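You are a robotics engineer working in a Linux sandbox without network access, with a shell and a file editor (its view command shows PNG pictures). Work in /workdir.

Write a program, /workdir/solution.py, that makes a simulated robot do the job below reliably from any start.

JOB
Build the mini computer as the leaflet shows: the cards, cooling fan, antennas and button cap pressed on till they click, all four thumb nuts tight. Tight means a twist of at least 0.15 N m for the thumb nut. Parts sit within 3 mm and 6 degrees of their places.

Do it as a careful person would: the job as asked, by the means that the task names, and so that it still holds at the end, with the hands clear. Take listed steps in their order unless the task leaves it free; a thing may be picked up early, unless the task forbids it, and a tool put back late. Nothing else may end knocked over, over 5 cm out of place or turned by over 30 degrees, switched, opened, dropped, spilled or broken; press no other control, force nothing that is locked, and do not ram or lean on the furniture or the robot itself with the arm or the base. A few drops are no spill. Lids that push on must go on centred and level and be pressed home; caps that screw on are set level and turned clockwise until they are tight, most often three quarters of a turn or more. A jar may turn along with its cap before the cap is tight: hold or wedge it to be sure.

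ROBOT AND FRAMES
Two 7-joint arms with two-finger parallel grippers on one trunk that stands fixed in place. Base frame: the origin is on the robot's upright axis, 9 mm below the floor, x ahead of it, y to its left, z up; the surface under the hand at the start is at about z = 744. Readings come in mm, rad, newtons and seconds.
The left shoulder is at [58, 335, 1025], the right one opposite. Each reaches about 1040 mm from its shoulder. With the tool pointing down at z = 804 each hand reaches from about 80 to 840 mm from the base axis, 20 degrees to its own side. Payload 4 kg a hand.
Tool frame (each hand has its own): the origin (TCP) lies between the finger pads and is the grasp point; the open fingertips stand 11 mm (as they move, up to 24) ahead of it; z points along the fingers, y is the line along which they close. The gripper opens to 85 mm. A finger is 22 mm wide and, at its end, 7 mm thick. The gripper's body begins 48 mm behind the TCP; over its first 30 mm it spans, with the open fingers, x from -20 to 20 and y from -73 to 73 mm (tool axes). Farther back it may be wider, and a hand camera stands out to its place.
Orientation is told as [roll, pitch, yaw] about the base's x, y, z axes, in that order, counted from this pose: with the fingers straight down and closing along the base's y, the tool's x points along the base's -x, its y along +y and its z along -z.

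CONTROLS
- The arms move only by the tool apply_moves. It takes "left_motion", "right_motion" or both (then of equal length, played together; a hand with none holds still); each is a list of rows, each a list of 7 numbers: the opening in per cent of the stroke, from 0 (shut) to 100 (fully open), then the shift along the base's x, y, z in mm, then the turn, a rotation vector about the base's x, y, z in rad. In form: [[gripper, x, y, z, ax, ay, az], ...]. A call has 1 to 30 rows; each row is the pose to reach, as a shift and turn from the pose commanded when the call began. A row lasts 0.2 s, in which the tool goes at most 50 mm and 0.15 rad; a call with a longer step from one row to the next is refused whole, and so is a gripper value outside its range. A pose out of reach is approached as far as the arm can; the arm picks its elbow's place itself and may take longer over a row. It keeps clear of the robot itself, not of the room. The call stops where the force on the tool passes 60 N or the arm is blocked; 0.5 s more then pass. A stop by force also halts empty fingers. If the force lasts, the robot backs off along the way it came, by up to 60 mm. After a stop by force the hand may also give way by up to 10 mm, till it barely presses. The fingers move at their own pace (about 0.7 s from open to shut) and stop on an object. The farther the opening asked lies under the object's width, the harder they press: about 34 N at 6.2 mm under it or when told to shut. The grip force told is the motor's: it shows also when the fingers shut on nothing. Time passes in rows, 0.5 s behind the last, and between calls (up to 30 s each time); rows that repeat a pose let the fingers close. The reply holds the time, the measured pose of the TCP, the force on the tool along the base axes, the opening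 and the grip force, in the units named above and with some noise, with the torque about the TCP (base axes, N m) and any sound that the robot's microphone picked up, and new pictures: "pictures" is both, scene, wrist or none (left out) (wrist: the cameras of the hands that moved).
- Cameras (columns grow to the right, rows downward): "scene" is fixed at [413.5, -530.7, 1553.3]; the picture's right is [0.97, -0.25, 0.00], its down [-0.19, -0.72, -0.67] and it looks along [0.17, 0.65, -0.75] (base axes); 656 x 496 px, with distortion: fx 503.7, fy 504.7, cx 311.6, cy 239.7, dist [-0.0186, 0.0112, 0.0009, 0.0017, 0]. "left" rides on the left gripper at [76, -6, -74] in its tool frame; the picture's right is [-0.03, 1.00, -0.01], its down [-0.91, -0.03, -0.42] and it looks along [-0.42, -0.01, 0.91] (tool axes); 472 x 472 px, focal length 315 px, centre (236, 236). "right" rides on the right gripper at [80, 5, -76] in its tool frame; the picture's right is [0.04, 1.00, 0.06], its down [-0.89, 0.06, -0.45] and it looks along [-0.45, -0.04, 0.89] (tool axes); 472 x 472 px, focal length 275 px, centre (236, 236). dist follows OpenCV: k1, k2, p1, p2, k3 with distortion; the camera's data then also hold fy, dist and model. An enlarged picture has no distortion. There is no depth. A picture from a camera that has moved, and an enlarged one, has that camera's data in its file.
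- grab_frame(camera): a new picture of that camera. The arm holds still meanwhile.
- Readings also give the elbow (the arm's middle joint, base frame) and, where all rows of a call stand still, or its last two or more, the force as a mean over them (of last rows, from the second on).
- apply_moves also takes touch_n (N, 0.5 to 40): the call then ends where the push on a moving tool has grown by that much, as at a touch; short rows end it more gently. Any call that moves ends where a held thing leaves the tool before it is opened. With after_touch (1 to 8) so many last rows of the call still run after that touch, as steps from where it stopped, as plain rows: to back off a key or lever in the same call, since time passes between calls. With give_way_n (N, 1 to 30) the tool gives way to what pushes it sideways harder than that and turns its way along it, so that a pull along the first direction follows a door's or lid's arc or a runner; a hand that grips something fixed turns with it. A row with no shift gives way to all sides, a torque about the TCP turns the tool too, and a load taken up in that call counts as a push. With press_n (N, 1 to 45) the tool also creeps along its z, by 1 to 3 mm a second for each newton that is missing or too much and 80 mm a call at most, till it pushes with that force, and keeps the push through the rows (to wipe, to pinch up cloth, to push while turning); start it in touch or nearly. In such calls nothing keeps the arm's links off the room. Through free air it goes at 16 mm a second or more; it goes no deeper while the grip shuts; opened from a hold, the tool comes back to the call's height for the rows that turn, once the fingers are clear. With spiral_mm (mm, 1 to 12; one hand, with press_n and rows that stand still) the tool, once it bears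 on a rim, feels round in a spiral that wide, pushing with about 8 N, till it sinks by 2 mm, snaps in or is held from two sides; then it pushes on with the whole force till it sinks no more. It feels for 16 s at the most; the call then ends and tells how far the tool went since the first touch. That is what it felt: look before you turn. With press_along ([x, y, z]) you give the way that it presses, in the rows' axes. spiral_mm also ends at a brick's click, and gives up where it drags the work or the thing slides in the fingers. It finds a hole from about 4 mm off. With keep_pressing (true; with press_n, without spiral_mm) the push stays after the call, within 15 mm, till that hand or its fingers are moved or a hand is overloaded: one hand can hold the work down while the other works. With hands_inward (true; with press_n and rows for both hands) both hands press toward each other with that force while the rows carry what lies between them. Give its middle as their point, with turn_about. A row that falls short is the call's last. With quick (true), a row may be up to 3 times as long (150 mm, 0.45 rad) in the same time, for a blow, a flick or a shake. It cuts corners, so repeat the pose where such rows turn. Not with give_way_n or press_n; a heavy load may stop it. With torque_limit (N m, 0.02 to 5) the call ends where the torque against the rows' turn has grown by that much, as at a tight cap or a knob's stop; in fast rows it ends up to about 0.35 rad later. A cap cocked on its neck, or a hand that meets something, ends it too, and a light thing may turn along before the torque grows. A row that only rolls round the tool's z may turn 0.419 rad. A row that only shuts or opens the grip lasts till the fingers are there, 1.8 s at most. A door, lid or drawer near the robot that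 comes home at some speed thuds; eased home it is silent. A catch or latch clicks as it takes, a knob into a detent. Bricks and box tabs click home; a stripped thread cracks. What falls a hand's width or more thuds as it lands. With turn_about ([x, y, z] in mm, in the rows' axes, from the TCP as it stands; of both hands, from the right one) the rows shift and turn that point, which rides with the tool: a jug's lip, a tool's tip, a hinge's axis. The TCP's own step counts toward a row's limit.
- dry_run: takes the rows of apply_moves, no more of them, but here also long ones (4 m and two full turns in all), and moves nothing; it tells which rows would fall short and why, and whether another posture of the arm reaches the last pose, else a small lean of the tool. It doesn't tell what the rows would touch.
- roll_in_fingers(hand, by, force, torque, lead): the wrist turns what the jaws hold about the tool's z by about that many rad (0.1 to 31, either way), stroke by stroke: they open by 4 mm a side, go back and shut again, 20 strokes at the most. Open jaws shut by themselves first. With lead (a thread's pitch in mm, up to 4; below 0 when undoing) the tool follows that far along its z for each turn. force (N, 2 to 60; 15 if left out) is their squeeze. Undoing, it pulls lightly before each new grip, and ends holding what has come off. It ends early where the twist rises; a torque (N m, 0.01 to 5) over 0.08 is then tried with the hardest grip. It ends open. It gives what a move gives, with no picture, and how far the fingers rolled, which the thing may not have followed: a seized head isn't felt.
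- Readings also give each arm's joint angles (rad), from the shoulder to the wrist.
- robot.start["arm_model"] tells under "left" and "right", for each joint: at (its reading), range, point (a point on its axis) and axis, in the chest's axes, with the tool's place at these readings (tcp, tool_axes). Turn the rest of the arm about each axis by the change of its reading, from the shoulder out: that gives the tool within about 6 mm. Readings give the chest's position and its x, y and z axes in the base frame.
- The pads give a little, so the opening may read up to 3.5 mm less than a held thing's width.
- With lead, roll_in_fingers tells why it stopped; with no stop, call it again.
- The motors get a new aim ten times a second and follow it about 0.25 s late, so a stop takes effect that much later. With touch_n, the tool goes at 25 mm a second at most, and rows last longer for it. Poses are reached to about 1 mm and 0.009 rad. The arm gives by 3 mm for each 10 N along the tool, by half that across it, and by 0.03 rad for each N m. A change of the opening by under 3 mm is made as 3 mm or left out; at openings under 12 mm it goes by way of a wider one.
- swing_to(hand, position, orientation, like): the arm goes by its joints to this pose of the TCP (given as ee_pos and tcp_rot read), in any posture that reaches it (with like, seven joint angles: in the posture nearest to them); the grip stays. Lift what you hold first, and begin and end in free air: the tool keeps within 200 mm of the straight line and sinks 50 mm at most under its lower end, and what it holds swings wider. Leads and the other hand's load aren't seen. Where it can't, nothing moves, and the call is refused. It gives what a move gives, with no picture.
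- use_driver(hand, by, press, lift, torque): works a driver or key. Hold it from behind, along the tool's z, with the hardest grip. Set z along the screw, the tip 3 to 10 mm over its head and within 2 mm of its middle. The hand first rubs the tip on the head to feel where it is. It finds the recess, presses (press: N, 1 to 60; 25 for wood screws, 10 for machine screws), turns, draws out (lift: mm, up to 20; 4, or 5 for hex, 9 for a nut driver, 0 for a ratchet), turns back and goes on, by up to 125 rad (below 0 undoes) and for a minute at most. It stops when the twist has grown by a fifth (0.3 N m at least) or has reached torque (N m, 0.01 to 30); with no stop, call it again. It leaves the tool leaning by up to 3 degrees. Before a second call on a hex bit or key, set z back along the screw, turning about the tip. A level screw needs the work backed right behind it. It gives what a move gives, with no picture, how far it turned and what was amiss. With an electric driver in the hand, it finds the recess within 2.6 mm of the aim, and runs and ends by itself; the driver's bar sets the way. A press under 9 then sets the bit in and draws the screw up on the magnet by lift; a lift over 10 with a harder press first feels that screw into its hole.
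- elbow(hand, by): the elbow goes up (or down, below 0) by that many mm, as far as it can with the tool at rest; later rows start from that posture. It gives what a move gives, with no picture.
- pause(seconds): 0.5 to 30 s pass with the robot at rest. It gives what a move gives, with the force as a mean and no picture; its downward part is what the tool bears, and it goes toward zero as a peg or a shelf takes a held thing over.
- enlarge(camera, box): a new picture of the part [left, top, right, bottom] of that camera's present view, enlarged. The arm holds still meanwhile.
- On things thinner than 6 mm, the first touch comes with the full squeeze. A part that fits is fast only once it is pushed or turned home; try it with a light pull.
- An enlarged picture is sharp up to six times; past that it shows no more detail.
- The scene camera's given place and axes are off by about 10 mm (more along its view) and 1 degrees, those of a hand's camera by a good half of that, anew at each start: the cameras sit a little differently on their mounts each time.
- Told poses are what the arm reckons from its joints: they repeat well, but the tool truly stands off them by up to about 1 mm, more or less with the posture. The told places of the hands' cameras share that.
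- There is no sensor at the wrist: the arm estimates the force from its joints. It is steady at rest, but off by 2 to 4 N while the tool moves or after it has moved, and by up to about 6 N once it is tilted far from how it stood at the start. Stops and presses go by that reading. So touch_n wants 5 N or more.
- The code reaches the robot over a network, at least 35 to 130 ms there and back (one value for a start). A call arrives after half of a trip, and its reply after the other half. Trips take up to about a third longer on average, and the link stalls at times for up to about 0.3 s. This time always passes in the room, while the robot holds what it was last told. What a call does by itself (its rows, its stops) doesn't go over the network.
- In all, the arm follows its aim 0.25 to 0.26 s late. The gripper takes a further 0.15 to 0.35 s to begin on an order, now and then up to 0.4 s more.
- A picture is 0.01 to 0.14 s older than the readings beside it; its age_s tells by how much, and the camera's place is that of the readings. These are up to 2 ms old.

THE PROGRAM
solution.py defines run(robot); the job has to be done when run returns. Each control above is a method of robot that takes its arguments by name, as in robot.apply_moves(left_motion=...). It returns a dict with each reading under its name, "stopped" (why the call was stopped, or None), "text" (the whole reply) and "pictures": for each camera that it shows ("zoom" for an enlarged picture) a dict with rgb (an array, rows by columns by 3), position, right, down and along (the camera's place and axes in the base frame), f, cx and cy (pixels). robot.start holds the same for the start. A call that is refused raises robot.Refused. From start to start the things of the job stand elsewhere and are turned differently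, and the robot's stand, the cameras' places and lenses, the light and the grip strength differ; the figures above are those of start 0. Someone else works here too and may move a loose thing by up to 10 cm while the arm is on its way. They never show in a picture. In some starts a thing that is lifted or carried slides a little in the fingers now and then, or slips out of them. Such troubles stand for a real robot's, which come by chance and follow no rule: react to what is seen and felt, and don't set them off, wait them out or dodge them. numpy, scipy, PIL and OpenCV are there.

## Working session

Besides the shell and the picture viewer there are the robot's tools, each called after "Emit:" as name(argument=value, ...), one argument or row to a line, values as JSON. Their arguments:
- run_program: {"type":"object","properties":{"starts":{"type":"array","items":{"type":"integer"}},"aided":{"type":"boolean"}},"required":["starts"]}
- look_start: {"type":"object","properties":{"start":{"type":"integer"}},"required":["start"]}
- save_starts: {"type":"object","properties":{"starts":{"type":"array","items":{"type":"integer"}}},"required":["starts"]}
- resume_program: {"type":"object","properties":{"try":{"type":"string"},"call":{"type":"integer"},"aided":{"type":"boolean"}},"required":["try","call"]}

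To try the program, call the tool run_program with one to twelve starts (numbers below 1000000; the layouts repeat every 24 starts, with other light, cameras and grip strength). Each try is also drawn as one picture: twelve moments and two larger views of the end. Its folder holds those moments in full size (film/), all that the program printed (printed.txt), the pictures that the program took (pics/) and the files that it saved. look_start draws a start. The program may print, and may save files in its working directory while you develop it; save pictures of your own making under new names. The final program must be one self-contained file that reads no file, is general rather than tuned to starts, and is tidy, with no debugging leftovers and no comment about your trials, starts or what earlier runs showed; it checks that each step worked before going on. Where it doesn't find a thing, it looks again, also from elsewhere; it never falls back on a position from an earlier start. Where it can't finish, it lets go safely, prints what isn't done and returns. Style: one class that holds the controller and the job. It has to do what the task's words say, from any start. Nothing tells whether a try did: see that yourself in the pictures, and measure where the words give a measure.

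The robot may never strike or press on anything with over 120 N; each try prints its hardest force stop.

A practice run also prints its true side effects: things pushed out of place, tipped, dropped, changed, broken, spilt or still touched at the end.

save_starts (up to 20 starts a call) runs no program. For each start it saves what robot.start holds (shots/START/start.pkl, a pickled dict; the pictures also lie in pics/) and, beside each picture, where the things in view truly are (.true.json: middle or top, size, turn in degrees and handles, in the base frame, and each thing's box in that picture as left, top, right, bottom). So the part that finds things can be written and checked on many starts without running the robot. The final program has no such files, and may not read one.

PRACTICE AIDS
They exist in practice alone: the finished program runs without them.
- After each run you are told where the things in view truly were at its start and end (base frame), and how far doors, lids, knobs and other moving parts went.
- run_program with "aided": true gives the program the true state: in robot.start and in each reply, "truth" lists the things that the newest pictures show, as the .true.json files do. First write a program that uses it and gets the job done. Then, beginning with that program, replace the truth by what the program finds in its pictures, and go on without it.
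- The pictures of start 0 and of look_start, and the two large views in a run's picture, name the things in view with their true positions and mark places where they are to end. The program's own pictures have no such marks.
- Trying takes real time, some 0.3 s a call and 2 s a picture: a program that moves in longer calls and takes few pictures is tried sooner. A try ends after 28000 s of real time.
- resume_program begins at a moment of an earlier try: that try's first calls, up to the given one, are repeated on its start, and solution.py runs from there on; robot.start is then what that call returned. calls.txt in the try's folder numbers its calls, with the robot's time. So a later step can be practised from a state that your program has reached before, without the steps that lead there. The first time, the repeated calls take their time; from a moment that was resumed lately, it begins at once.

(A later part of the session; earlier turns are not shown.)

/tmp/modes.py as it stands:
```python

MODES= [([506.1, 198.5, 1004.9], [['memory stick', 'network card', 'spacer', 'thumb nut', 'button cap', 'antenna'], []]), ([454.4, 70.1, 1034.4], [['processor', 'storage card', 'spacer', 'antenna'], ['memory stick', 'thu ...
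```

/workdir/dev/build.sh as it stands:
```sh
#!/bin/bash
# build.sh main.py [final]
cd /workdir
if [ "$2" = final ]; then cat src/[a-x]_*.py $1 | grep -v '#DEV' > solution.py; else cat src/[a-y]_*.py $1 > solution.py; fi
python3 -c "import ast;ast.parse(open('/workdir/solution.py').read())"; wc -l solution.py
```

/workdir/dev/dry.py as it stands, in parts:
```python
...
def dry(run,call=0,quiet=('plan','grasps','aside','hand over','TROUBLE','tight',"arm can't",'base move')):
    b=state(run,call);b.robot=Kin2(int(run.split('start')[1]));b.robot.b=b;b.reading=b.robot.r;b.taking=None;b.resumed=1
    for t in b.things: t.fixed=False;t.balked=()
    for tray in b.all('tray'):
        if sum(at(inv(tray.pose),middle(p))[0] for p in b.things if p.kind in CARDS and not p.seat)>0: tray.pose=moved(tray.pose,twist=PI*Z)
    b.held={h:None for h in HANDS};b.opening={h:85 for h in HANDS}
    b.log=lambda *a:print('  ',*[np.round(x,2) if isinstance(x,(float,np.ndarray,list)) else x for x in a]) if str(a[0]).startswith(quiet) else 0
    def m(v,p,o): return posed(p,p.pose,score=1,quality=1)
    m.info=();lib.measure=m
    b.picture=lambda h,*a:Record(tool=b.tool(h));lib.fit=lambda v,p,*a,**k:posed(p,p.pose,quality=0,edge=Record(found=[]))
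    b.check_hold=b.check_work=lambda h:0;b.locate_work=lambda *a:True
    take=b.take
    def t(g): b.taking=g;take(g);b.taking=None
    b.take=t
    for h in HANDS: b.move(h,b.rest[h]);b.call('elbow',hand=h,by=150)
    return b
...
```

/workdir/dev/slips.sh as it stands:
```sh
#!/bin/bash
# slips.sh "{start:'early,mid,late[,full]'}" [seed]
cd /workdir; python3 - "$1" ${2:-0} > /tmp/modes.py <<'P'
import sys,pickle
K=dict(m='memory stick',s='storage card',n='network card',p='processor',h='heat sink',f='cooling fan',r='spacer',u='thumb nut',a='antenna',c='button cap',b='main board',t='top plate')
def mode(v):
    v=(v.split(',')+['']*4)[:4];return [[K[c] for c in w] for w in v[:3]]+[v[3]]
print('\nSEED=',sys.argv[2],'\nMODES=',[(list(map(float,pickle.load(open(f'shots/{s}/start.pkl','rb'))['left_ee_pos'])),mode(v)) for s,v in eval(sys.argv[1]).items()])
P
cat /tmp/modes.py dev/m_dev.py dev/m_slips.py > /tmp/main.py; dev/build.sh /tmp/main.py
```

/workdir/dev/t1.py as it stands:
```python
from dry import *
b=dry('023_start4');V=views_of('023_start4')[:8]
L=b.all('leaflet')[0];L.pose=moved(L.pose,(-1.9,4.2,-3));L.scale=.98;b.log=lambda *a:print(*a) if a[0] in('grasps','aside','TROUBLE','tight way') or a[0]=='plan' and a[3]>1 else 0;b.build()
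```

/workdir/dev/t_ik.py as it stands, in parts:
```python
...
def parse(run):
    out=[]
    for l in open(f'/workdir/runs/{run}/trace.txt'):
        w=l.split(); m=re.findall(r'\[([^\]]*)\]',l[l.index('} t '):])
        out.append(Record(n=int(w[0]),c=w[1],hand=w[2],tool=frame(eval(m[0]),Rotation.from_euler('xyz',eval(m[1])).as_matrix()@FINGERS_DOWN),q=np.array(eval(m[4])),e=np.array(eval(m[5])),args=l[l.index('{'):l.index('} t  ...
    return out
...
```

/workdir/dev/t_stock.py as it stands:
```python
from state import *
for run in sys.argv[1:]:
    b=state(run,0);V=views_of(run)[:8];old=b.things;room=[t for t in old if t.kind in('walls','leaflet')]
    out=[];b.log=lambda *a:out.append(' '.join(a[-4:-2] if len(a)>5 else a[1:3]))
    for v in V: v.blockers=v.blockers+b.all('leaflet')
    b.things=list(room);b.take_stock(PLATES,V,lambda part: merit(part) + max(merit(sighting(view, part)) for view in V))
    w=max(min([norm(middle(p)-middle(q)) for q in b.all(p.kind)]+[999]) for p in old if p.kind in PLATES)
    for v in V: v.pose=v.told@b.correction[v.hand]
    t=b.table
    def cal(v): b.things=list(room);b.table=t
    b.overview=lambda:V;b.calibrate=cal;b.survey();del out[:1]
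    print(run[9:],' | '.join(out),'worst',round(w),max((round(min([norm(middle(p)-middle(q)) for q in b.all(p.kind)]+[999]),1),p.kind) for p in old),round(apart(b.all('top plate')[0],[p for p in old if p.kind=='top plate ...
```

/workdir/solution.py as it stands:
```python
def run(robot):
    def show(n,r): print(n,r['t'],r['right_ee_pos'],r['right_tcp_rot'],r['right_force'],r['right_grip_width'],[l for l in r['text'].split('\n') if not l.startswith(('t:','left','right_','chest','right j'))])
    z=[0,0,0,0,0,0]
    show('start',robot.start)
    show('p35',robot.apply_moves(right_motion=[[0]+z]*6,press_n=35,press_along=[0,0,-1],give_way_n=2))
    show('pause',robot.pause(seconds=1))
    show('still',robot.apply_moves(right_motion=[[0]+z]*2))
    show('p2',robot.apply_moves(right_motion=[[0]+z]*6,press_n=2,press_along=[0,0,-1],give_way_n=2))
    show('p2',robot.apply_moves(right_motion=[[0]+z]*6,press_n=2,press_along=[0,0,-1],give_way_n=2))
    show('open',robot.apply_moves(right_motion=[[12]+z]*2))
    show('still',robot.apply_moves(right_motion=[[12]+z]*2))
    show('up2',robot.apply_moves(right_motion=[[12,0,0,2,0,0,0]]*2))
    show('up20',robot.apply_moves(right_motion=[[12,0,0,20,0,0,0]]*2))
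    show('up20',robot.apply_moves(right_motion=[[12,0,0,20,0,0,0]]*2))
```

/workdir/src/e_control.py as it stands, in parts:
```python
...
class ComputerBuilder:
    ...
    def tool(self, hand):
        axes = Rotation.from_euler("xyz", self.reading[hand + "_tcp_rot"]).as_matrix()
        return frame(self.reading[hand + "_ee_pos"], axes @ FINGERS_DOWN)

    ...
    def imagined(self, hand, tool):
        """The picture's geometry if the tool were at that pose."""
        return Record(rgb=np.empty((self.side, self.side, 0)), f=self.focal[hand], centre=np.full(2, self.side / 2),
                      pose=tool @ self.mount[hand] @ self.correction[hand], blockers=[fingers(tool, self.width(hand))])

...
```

```bash
cd /workdir; cat src/f_survey.py; cat dev/sim.py | head -50; cat dev/state.py
```

```text
    # ------------------------------------------------------------ finding the things

    def picture_from(self, hand, eye, point, height=430):
        self.travel(hand, self.aimed(hand, np.r_[point[:2], self.table_z], np.r_[eye[:2], self.table_z + height], 0))
        return self.picture(hand)

    def overview(self):
        """Pictures of the whole table from high up.  The wall's side comes last, once the wall has been found."""
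        views = [self.picture_from("right", eye, point) for eye, point in (
            ((490, -130), (470, -90)), ((690, -110), (790, -80)), ((690, -380), (770, -430)), ((500, -420), (480, -470)))]
        views += [self.picture_from("left", eye, point) for eye, point in (
            ((490, 130), (470, 110)), ((690, 120), (790, 110)))]
        if not self.table:
            self.find_room(views)
        for x, ahead in ((690, 90), (500, -20)):
            y = min(spot(self.table, (0, 600, 0))[1] - 210, 500)
            views.append(self.picture_from("left", (x, y), (x + ahead, y + 40)))
        y = np.clip(spot(self.table, (-300, 600, 0))[1] - 170, 330, 560)
        self.rest["left"] = tool_pose((470 - 0.21 * y, y, 1040), PI + (y - 330) / 460)
        for view in views:
            view.blockers, view.cache = view.blockers + self.all("leaflet"), {}
        return views

    def find_room(self, views):
        """The table, the walls at its back and left, and the leaflet's stand."""
        table = thing("table", frame((640, 0, self.table_z)), 1.0)
        self.table = search(views, table, 440, 20, 0.6, axes=np.diag([0.35, 1, 1]))
        leaflet = thing("leaflet", self.table.pose @ frame((200, 0, 0), turn(-PI / 3 * Y)), 1.0)
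        self.things += [thing("walls", self.table.pose, 1.0), search(views, leaflet, 400, 16, 0.3)]

    def calibrate(self, views):
        """Finds the three plates and looks at them from all round, to learn the cameras' errors and the table's height."""
        self.take_stock(PLATES, views, lambda part: merit(part) + max(merit(sighting(view, part)) for view in views))
        plates = [part for part in self.things if part.kind in PLATES]
        if len(plates) < 2:
            raise RuntimeError("the plates can't be found")
        for hand, side in HANDS.items():
            point = min((plate.pose[:3, 3] for plate in plates), key=lambda p: norm(p[:2] - (500, 200 * side)))
            for number, yaw in enumerate((-1.9, -1.9, -0.7, -0.7, 0.7, 0.7, 1.9, 1.9)):
                for angle in PI * number + 0.9 * (number // 2) + np.array([0, 0.7, -0.7, 1.4, -1.4]):
                    eye = point + turn(angle * Z) @ (150, 0, 220 + 90 * (number % 3 == 0))
                    tool = self.aimed(hand, point, eye, yaw)
                    if tool[2, 3] > self.table_z + 125 and self.is_lookout(hand, tool):
                        self.travel(hand, tool)
                        views.append(self.picture(hand, point, 110))
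                        break
        share = adjust(views, plates, self.correction)
        self.table_z, self.scale = plates[0].pose[2, 3], plates[0].scale
        self.things = [other for other in self.things if other.kind not in PLATES]
        self.log("calibration", share, adjust.info, len(views), [(c[:3, 3], 1000 * turn_of(c)) for c in self.correction.values()], self.table_z, self.scale * 100)  #DEV
        if share < 0.6:
            raise RuntimeError("the pictures of the plates don't agree")

    def size_up_leaflet(self, views):
        views, leaflet = [posed(view, view.pose, blockers=view.blockers[:1], cache={}) for view in views], self.all("leaflet")[0]
        pose = moved(leaflet.pose, (self.table_z + 4 - leaflet.pose[2, 3]) * Z)
        seen = max((fit(views, search(views, posed(leaflet, pose, scale=1 + more), 30, 5, 0.05), (5, 5, 1, 0, 0, .02), 4)
                    for more in steps(0.05, 0.01)), key=merit)
        self.log("leaflet", (seen.pose - leaflet.pose)[:3, 3], seen.scale, seen.score, seen.quality)  #DEV
        leaflet.pose, leaflet.scale = seen.pose, seen.scale

    def take_stock(self, kinds, views, rating=merit):
        """Notes the standing things of some kinds.  Where they look alike, the best match gets the place."""
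        found = [part for kind in kinds for part in self.find(kind, views)]
        self.log("stock", *[f"{p.kind[:4]} {rating(p):.2f}" for p in sorted(found, key=rating, reverse=True)[:sum(STOCK[k] for k in kinds) + 3]])  #DEV
        for part in sorted(found, key=rating, reverse=True):
            if self.missing(part.kind) and self.is_free(part, []) and rating(part) > 0.05:
                self.things.append(part)

    def missing(self, kind):
        return STOCK[kind] - len(self.all(kind))

    def is_lookout(self, hand, tool):
        return self.reaches(hand, tool) and self.room(hand, tool, self.balls(hand)) > 30 and self.route(hand, tool)

    def ground(self, point):
        """The height of what a thing at that point would stand on: the tray, or else the table."""
        trays = [tray for tray in self.all("tray") if distances(tray, [(*point[:2], self.table_z + 4)]) < 0]
        return self.table_z + TRAY_HEIGHT * self.scale * bool(trays)

    def all(self, kind):
        return [other for other in self.things if other.kind == kind]

    def standing(self, kind, point, yaw=0.0):
        z = self.ground(point) if kind != "tray" else self.table_z
        z += (z - self.table_z) * (kind == "processor")  # on the tray it has a stand as high as the tray is thick
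        return thing(kind, frame((*point[:2], z), turn(yaw * Z)), self.scale)

    def find(self, kind, views):
        """What may be standing things of a kind: in the tray's holders if it is kept there, else anywhere on the table."""
        step = float(np.clip(norm(SHAPES[kind].high[:2]) / 11, 2.5, 10))
        swing, peaks, found = PI / FOLDS.get(kind, np.inf), [], []
        if kind in ON_TRAY and self.all("tray"):
            reach, places = 3 * step, [at(pose, np.multiply((x, y, 0), self.scale)) for x, y, *_ in TRAY_HOLDERS
                                       for pose in likenesses("tray", self.all("tray")[0].pose)]
        else:
            reach, places = 24 * step, tiles(self.table, 40 * step)
        for place in places:
            peaks += matches(views, self.standing(kind, place), reach, step, swing, count=3)
        for peak in sorted(peaks, key=lambda peak: -peak.score)[:60]:
            if len(found) < 2 * STOCK[kind] + 4 and peak.score > 0.1 and self.is_free(peak, found):
                ways = [self.standing(kind, peak.pose[:3, 3], heading(peak.pose[:3, 0]) + angle)
                        for angle in turns(4)[:4 // FOLDS.get(kind, 4)]]
                ways = [search(views, way, 2.5 * step, step / 2, min(swing, 2 * step / radius(way)), self.things) for way in ways]
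                found.append(max((fit(views, way, (3, 3, 0, 0, 0, 0.05 * (swing > 0)), 3, self.things) for way in ways), key=merit))
        return found

    def find_fallen(self, kind, views, places, reach, tilts):
        """Unknown things of a kind near the places, on whatever face and on whatever they lie, the likeliest first."""
        model = thing(kind, np.eye(4), self.scale)
        step, peaks = float(np.clip(radius(model) / 9, 3, 10)), []
        most = 0.2 if kind in PLATES else PI / 2 if kind in ENDS_ALIKE else PI
        for place, tilt, view in product(places, [tilt for tilt in tilts if tilt <= most], views):
            part = posed(model, frame(axes=turn(tilt * Y)))
            part.pose = moved(part.pose, (*place[:2], self.table_z + 8 + np.ptp(corners(part)[:, 2]) / 2) - middle(part))
            if in_picture(view, project(view, middle(part))[0], -30):
                swing, rest = PI if tilt % PI else PI / FOLDS.get(kind, np.inf), [v for v in views if v is not view]
                peaks += [at_best_depth([view, *rest], peak, np.arange(-12, 85, step))
                          for peak in matches([view], part, reach, step, swing, count=3) if peak.score > 0.15]
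        found = []
        for peak in sorted(peaks, key=lambda peak: -peak.score):
            if len(found) < 12 and not any(apart(peak, p.peak) < 2 * step for p in found) and self.support(peak, 8):
                part = fit_freely(views, peak, step, 0.5 * (kind not in PLATES), self.things)
                found.append(posed(part, righted(part), peak=peak, score=part.score * self.support(part, 3.5)))
        found = sorted((part for part in found if part.score), key=merit, reverse=True)
        self.log(kind, [(middle(p).round().tolist(), round(slant(p) * 57.3), round(p.score, 2), round(p.quality, 2)) for p in found[:4]])  #DEV
        return found

    def support(self, part, error):
        """How well a part could lie at its pose: 0 if it floats or sticks in something, 1 if it can't even topple."""
        points = np.r_[[middle(part)], part_balls(part)[:, :3]]
        gaps = np.min([points[:, 2] - self.table_z, *(distances(other, points) for other in self.things)], 0)
        if abs(gaps.min()) > error or gaps[0] < 0:
            return 0.0
        feet = (points - points[0])[gaps < max(gaps.min(), 0) + error]
        return 1.0 if (feet @ (turn(np.outer(turns(12), Z)) @ X).T).max(0).min() > -error else 0.6

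    def on_table(self, points, margin):
        return (abs(at(inv(self.table.pose), points)[..., :2]) < self.table.shape.high[:2] - margin).all()

    def is_free(self, part, more):
        """Whether the part's place is on the table and not taken by something else."""
        foot = part.pose[:3, 3]
        column = np.array([(*foot[:2], self.table_z + z, 0) for z in (1, 10, 20)])
        others = [other for other in [*self.things, *more] if other.kind != "tray"]
        return self.on_table(foot, 10) and clearance(column, others) > 5

    def beside(self, part):
        return [other for other in self.things if other is not part]

    def lose(self, part):
        self.things = self.beside(part)
        self.lost.append(part)

    def look_round(self, point, half=None, count=3):
        """Pictures from several sides: of the table round a point, or close-ups that show `half` mm round it."""
        hand = min(HANDS, key=lambda hand: norm(point - self.shoulder[hand]) + 200 * bool(self.held[hand]))
        views, heights = [], (point[2] + 200, point[2] + 280) if half else (self.table_z + 340, self.table_z + 420)
        if not self.held[hand]:
            self.grip(hand, WIDE_OPEN)
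        for height, angle in product(heights, (1.6, -1.6, 0, PI, 0.8, -0.8, 2.4, -2.4)):
            eye = point * (1, 1, 0) + turn((heading(self.shoulder[hand] - point) + angle) * Z) @ (115, 0, height)
            tool = self.aimed(hand, point, eye, 0)
            is_new = all(norm((self.imagined(hand, tool).pose - view.pose)[:2, 3]) > 60 for view in views)
            if len(views) < count and is_new and self.is_lookout(hand, tool):
                self.travel(hand, tool)
                views.append(self.picture(hand, point if half else None, half))
        if not views:
            raise RuntimeError("no camera gets a view of the place")
        return views

    def review(self, views):
        """Notes which of the loose things that the pictures should show well are no longer there."""
        for part in [part for part in self.things if part.kind in HOLDS and not part.seat]:
            others = self.beside(part)
            showing = [view for view in views if in_picture(view, project(view, corners(part))[0], 10).all()
                       and hidden(view, corners(part), [*view.blockers, *others]).mean() < 0.6]
            if len(showing) > 1 and fit(showing, part, (2, 2, 0, 0, 0, .03), 3, others).quality < 0.3:
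                self.log("gone", part.kind, middle(part))  #DEV
                self.lose(part)

    def hunt(self, kind, views, area):
        """Looks closely at whatever in an area may be a missing thing of that kind, until one of them is."""
        reach = 16 * np.clip(radius(thing(kind, None, self.scale)) / 9, 3, 10)
        places, tried, found = tiles(area, 1.9 * reach), [], []
        for guess in self.find_fallen(kind, views, places, reach, (0, PI) if kind == "processor" else (0, PI / 2)):
            if len(tried) < 3 and all(norm(middle(guess) - place) > 20 for place in tried) \
                    and not any(merit(part) > 0.35 for part in found):
                tried.append(middle(guess))
                close = self.look_round(middle(guess), radius(guess) + 30)
                found += self.find_fallen(kind, close, tried[-1:], 25, PI * np.arange(9) / 8)
        self.things += sorted((part for part in found if merit(part) > 0.23), key=merit)[-1:]

    def loose(self, kind):
        """The parts of a kind that are still to be built in, after a search for what has been moved or has slipped."""
        while self.lost:
            part = self.lost.pop(0)
            if self.missing(part.kind):
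                point = np.r_[middle(part)[:2], self.table_z]
                views = self.look_round(point)
                self.review(views)
                self.hunt(part.kind, views, thing("surroundings", frame(point), 1.0))
        if all(part.seat for part in self.all(kind)):
            self.hunt(kind, self.overview(), self.table)
        parts = [part for part in self.all(kind) if not part.seat]
        if not parts:
            raise RuntimeError(f"the {kind} can't be found")
        return parts

    def survey(self):
        if self.table and self.things[2:] and getattr(self, "resumed", 0): return  #DEV
        self.things, self.table = [], None
        views = self.overview()
        self.calibrate(list(views))
        self.size_up_leaflet(views)
        for kinds in (PLATES, ["tray"], ["heat sink"], ["cooling fan"], ["memory stick"]):
            self.take_stock(kinds, views)
        for tray in self.all("tray"):  # the memory sticks tell its two ends apart
            if sum(at(inv(tray.pose), middle(part))[0] for part in self.all("memory stick")) > 0:
                tray.pose = moved(tray.pose, twist=PI * Z)
        for kinds in (["network card"], ["storage card"], ["processor"], ["spacer", "antenna"], ["thumb nut"], ["button cap"]):
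            self.take_stock(kinds, views)
# kinematic stand-in for the robot: moves are perfect, no pictures
from state import *
class Kin(Fake):
    class Refused(Exception): pass
    def __init__(s,n):
        super().__init__(n); s.r={k:v for k,v in s.start.items() if k!='pictures'}; s.arm={h:arm_model(s.start,h) for h in HANDS}; s.n=0
    def pose(s,h): return frame(s.r[h+'_ee_pos'],Rotation.from_euler('xyz',s.r[h+'_tcp_rot']).as_matrix()@FINGERS_DOWN)
    def apply_moves(s,**a):
        for h in HANDS:
            if h+'_motion' in a:
                o=s.pose(h);P=[moved(o,r[1:4],r[4:]) for r in a[h+'_motion']]
                for p,l in zip(P,[o]+P): assert norm((p-l)[:3,3])<50 and norm(turn_of(p@inv(l)))<.15
                Q=[moved(l,t*(p-l)[:3,3],t*turn_of(p@inv(l))) for p,l in zip(P,[o]+P) for t in (.5,1)]
                q,e=rehearse(s.arm[h],np.array(s.r[h+'_joint angles']),Q)
                s.r={**s.r,h+'_ee_pos':P[-1][:3,3],h+'_tcp_rot':Rotation.from_matrix(P[-1][:3,:3]@FINGERS_DOWN).as_euler('xyz'),h+'_joint angles':q[-1],h+'_elbow':e[-1],h+'_grip_width':a[h+'_motion'][-1][0]*.85}
        return {**s.r,'stopped':None,'text':''}
    def elbow(s,hand,by):
        q=np.array(s.r[hand+'_joint angles']);p=s.pose(hand);z=s.r[hand+'_elbow']
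        for it in range(30):
            c=[rehearse(s.arm[hand],q+d*np.array([1,0,1,0,0,0,0]),[p]*3) for d in(.05,-.05)];c=max(c,key=lambda c:c[1][-1][2])
            if c[1][-1][2]<z[2]+.3: break
            q,z=c[0][-1],c[1][-1]
        s.r={**s.r,hand+'_joint angles':q,hand+'_elbow':z};s.n+=1
        return {**s.r,'stopped':None,'text':''}
ComputerBuilder.trace=lambda *a:0
ComputerBuilder.snapshot=lambda *a:0
if __name__=='__main__':
  for run in ['019_start9','019_start4','019_start11','019_start16','015_start21','015_start3','015_start2','015_start8','009_start1','009_start7','009_start10']:
    V=views_of(run)[:8];b=ComputerBuilder(Kin(int(run.split('start')[1])));it=iter(V);got=[]
    b.log=lambda *a:print('  ',*a) if 'arm' in a[0] else 0
    b.picture=lambda h,*a:next(it,None) or got.append((h[0],np.round(b.reading[h+'_joint angles'][6],1)))
    adjust=lambda *a:0;adjust.info=0;import lib;lib.adjust=adjust
    b.take_stock=lambda v:0
    b.survey();print(run,' '.join(f'{h}{q}' for h,q in got),b.robot.n)
from lib import *
class Fake:
    def __init__(s,n): s.start=pickle.load(open(f'/workdir/shots/{n%24}/start.pkl','rb'))
def state(run,call):
    b=ComputerBuilder(Fake(int(run.split('start')[1])));f=sorted(glob.glob(f'/workdir/runs/{run}/state_*.pkl'));f=[x for x in f if int(x[-8:-4])<=call][-1] if call else f[0]
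    vars(b).update(pickle.load(open(f,'rb')))
    for t in b.things:
        t.shape=SHAPES[t.kind]
        if hasattr(t.seat,'kind'): t.seat=next(s for s in LEAFLET if s.kind==t.seat.kind and norm((s.place-t.seat.place)[:2])<1)
    b.log=lambda *a:print(*[str(x).replace('np.float64','') for x in a]);return b
```

```bash
cd /workdir/dev; python3 - <<'P'
s=open('t_stock.py').read()
s=s.replace("b.log=lambda *a:out.append(' '.join(a[-4:-2] if len(a)>5 else a[1:3]))","b.log=lambda *a:a[0]=='leaflet' or out.append(' '.join(a[-4:-2] if len(a)>5 else a[1:3]))")
open('t_stock.py','w').write(s)
s=open('dry.py').read()
s=s.replace("b.picture=lambda h,*a:Record(tool=b.tool(h))","b.picture=lambda h,*a:Record(tool=b.tool(h),**vars(b.imagined(h,b.tool(h))))")
open('dry.py','w').write(s)
P
head -20 lib.py; (time python3 t_stock.py 023_start4 023_start10 2>&1 | tail -8 | cut -c1-400) & (time python3 t1.py 2>&1 | tail -20 | cut -c1-200); wait
```

```text
import os
os.environ['OPENBLAS_NUM_THREADS']='1'
import sys,glob,pickle,json,time
sys.path.insert(0,'/workdir/dev')
from mont import montage
_f='/tmp/all_%d.py'%os.getpid(); open(_f,'w').write(''.join(open(f).read() for f in sorted(glob.glob('/workdir/src/[a-y]_*.py')))); exec(compile(open(_f).read(),_f,'exec'))
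np.set_printoptions(precision=3,suppress=True,linewidth=200)
def save(f,rgb): cv2.imwrite(f,np.ascontiguousarray(rgb[:,:,::-1]) if rgb.ndim==3 else rgb)
def draw(view,parts,others=(),gam=.7,k=1,text=''):
    im=(255*(view.rgb/255)**gam).astype(np.uint8); im=cv2.resize(im,None,fx=k,fy=k,interpolation=cv2.INTER_CUBIC if k>=1 else cv2.INTER_AREA)
    for p in parts:
        e=edge_offsets(view,p,.8,[o for o in others if o is not p]); u=(project(view,e.points)[0]+.5)*k-.5
        ok=((abs(e.offsets)<.31+.7*e.pixel[:,None])&(e.weights>.12)).any(1)
        for a,o in zip(u,ok): cv2.circle(im,(int(a[0]*16),int(a[1]*16)),10,(0,255,255) if o else (255,0,255),-1,cv2.LINE_AA,4)
    cv2.putText(im,text,(2,14),0,.5,(255,255,0),1)
    return im
def views_of(run):
    out=[]
    with open(f'/workdir/runs/{run}/views.pkl','rb') as f:
        while True:
plan right 2 1.880452066054655 [ 898.554 -258.105  728.916] 0.7853981633974756 [ 0.424 -0.424  0.   ] 14.092417523135513
The computer is built.
4 main 0.53 base 0.08 | tray 0.61 tray 0.61 | heat 0.53 heat 0.12 | cool 0.55 cool 0.12 | memo 0.34 memo 0.05 | netw 0.47 netw 0.05 | stor 0.24 stor 0.01 | proc 0.28 proc 0.04 | spac 0.67 spac 0.45 | thum 0.63 thum 0.61 | butt 0.62 butt 0.02 worst 2 (np.float64(0.3), 'processor') 0
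10 main 0.47 base 0.08 | tray 0.55 tray 0.55 | heat 0.50 heat 0.21 | cool 0.52 cool 0.11 | memo 0.24 memo 0.08 | netw 0.49 netw 0.04 | stor 0.25 stor 0.01 | proc 0.22 proc 0.05 | ante 0.50 spac 0.47 | thum 0.68 thum 0.63 | butt 0.50 butt 0.07 worst 8 (np.float64(0.3), 'memory stick') 0
real	0m20.625s
user	0m20.352s
sys	0m0.092s

real	3m58.035s
user	3m42.636s
sys	0m15.205s
```

```bash
cd /workdir; dev/slips.sh "{0:'mu,r',1:'sa,u',2:'nr,c',3:'p,ma',4:'h,s',6:'f,n',8:'bc,p',11:'t,h',12:'m,fu',13:'r,b',14:'a,t',15:'u,mr'}"; python3 -c "
import ast;ast.parse(open('solution.py').read())"; tail -5 solution.py | cut -c1-200; grep -n "^MODES" solution.py | cut -c1-1500
```

```text
1896 solution.py
    C.check_hold,C.move,C.insist=check,move,insist
    C.to_do=lambda self:[s for s in td(b) if not any(s is k for k in skip)]
    if 'full' not in flags: C.call,C.look_at_seat=call,look
def run(robot):
    b=ComputerBuilder(robot);devmode(b,robot.start['left_ee_pos']);b.build()
1859:MODES= [([533.5, 249.7, 1003.7], [['memory stick', 'thumb nut'], ['spacer'], [], '']), ([375.7, 25.1, 1050.6], [['storage card', 'antenna'], ['thumb nut'], [], '']), ([444.3, 118.1, 1086.5], [['network card', 'spacer'], ['button cap'], [], '']), ([439.0, 136.9, 1071.3], [['processor'], ['memory stick', 'antenna'], [], '']), ([425.2, 175.0, 1087.4], [['heat sink'], ['storage card'], [], '']), ([471.4, 270.3, 1076.6], [['cooling fan'], ['network card'], [], '']), ([494.5, 226.0, 1005.3], [['main board', 'button cap'], ['processor'], [], '']), ([434.0, 153.5, 1080.5], [['top plate'], ['heat sink'], [], '']), ([448.5, 100.7, 1080.2], [['memory stick'], ['cooling fan', 'thumb nut'], [], '']), ([539.2, 71.7, 1075.1], [['spacer'], ['main board'], [], '']), ([444.3, 120.0, 1039.9], [['antenna'], ['top plate'], [],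 '']), ([452.6, 79.3, 1057.4], [['thumb nut'], ['memory stick', 'spacer'], [], ''])]
```

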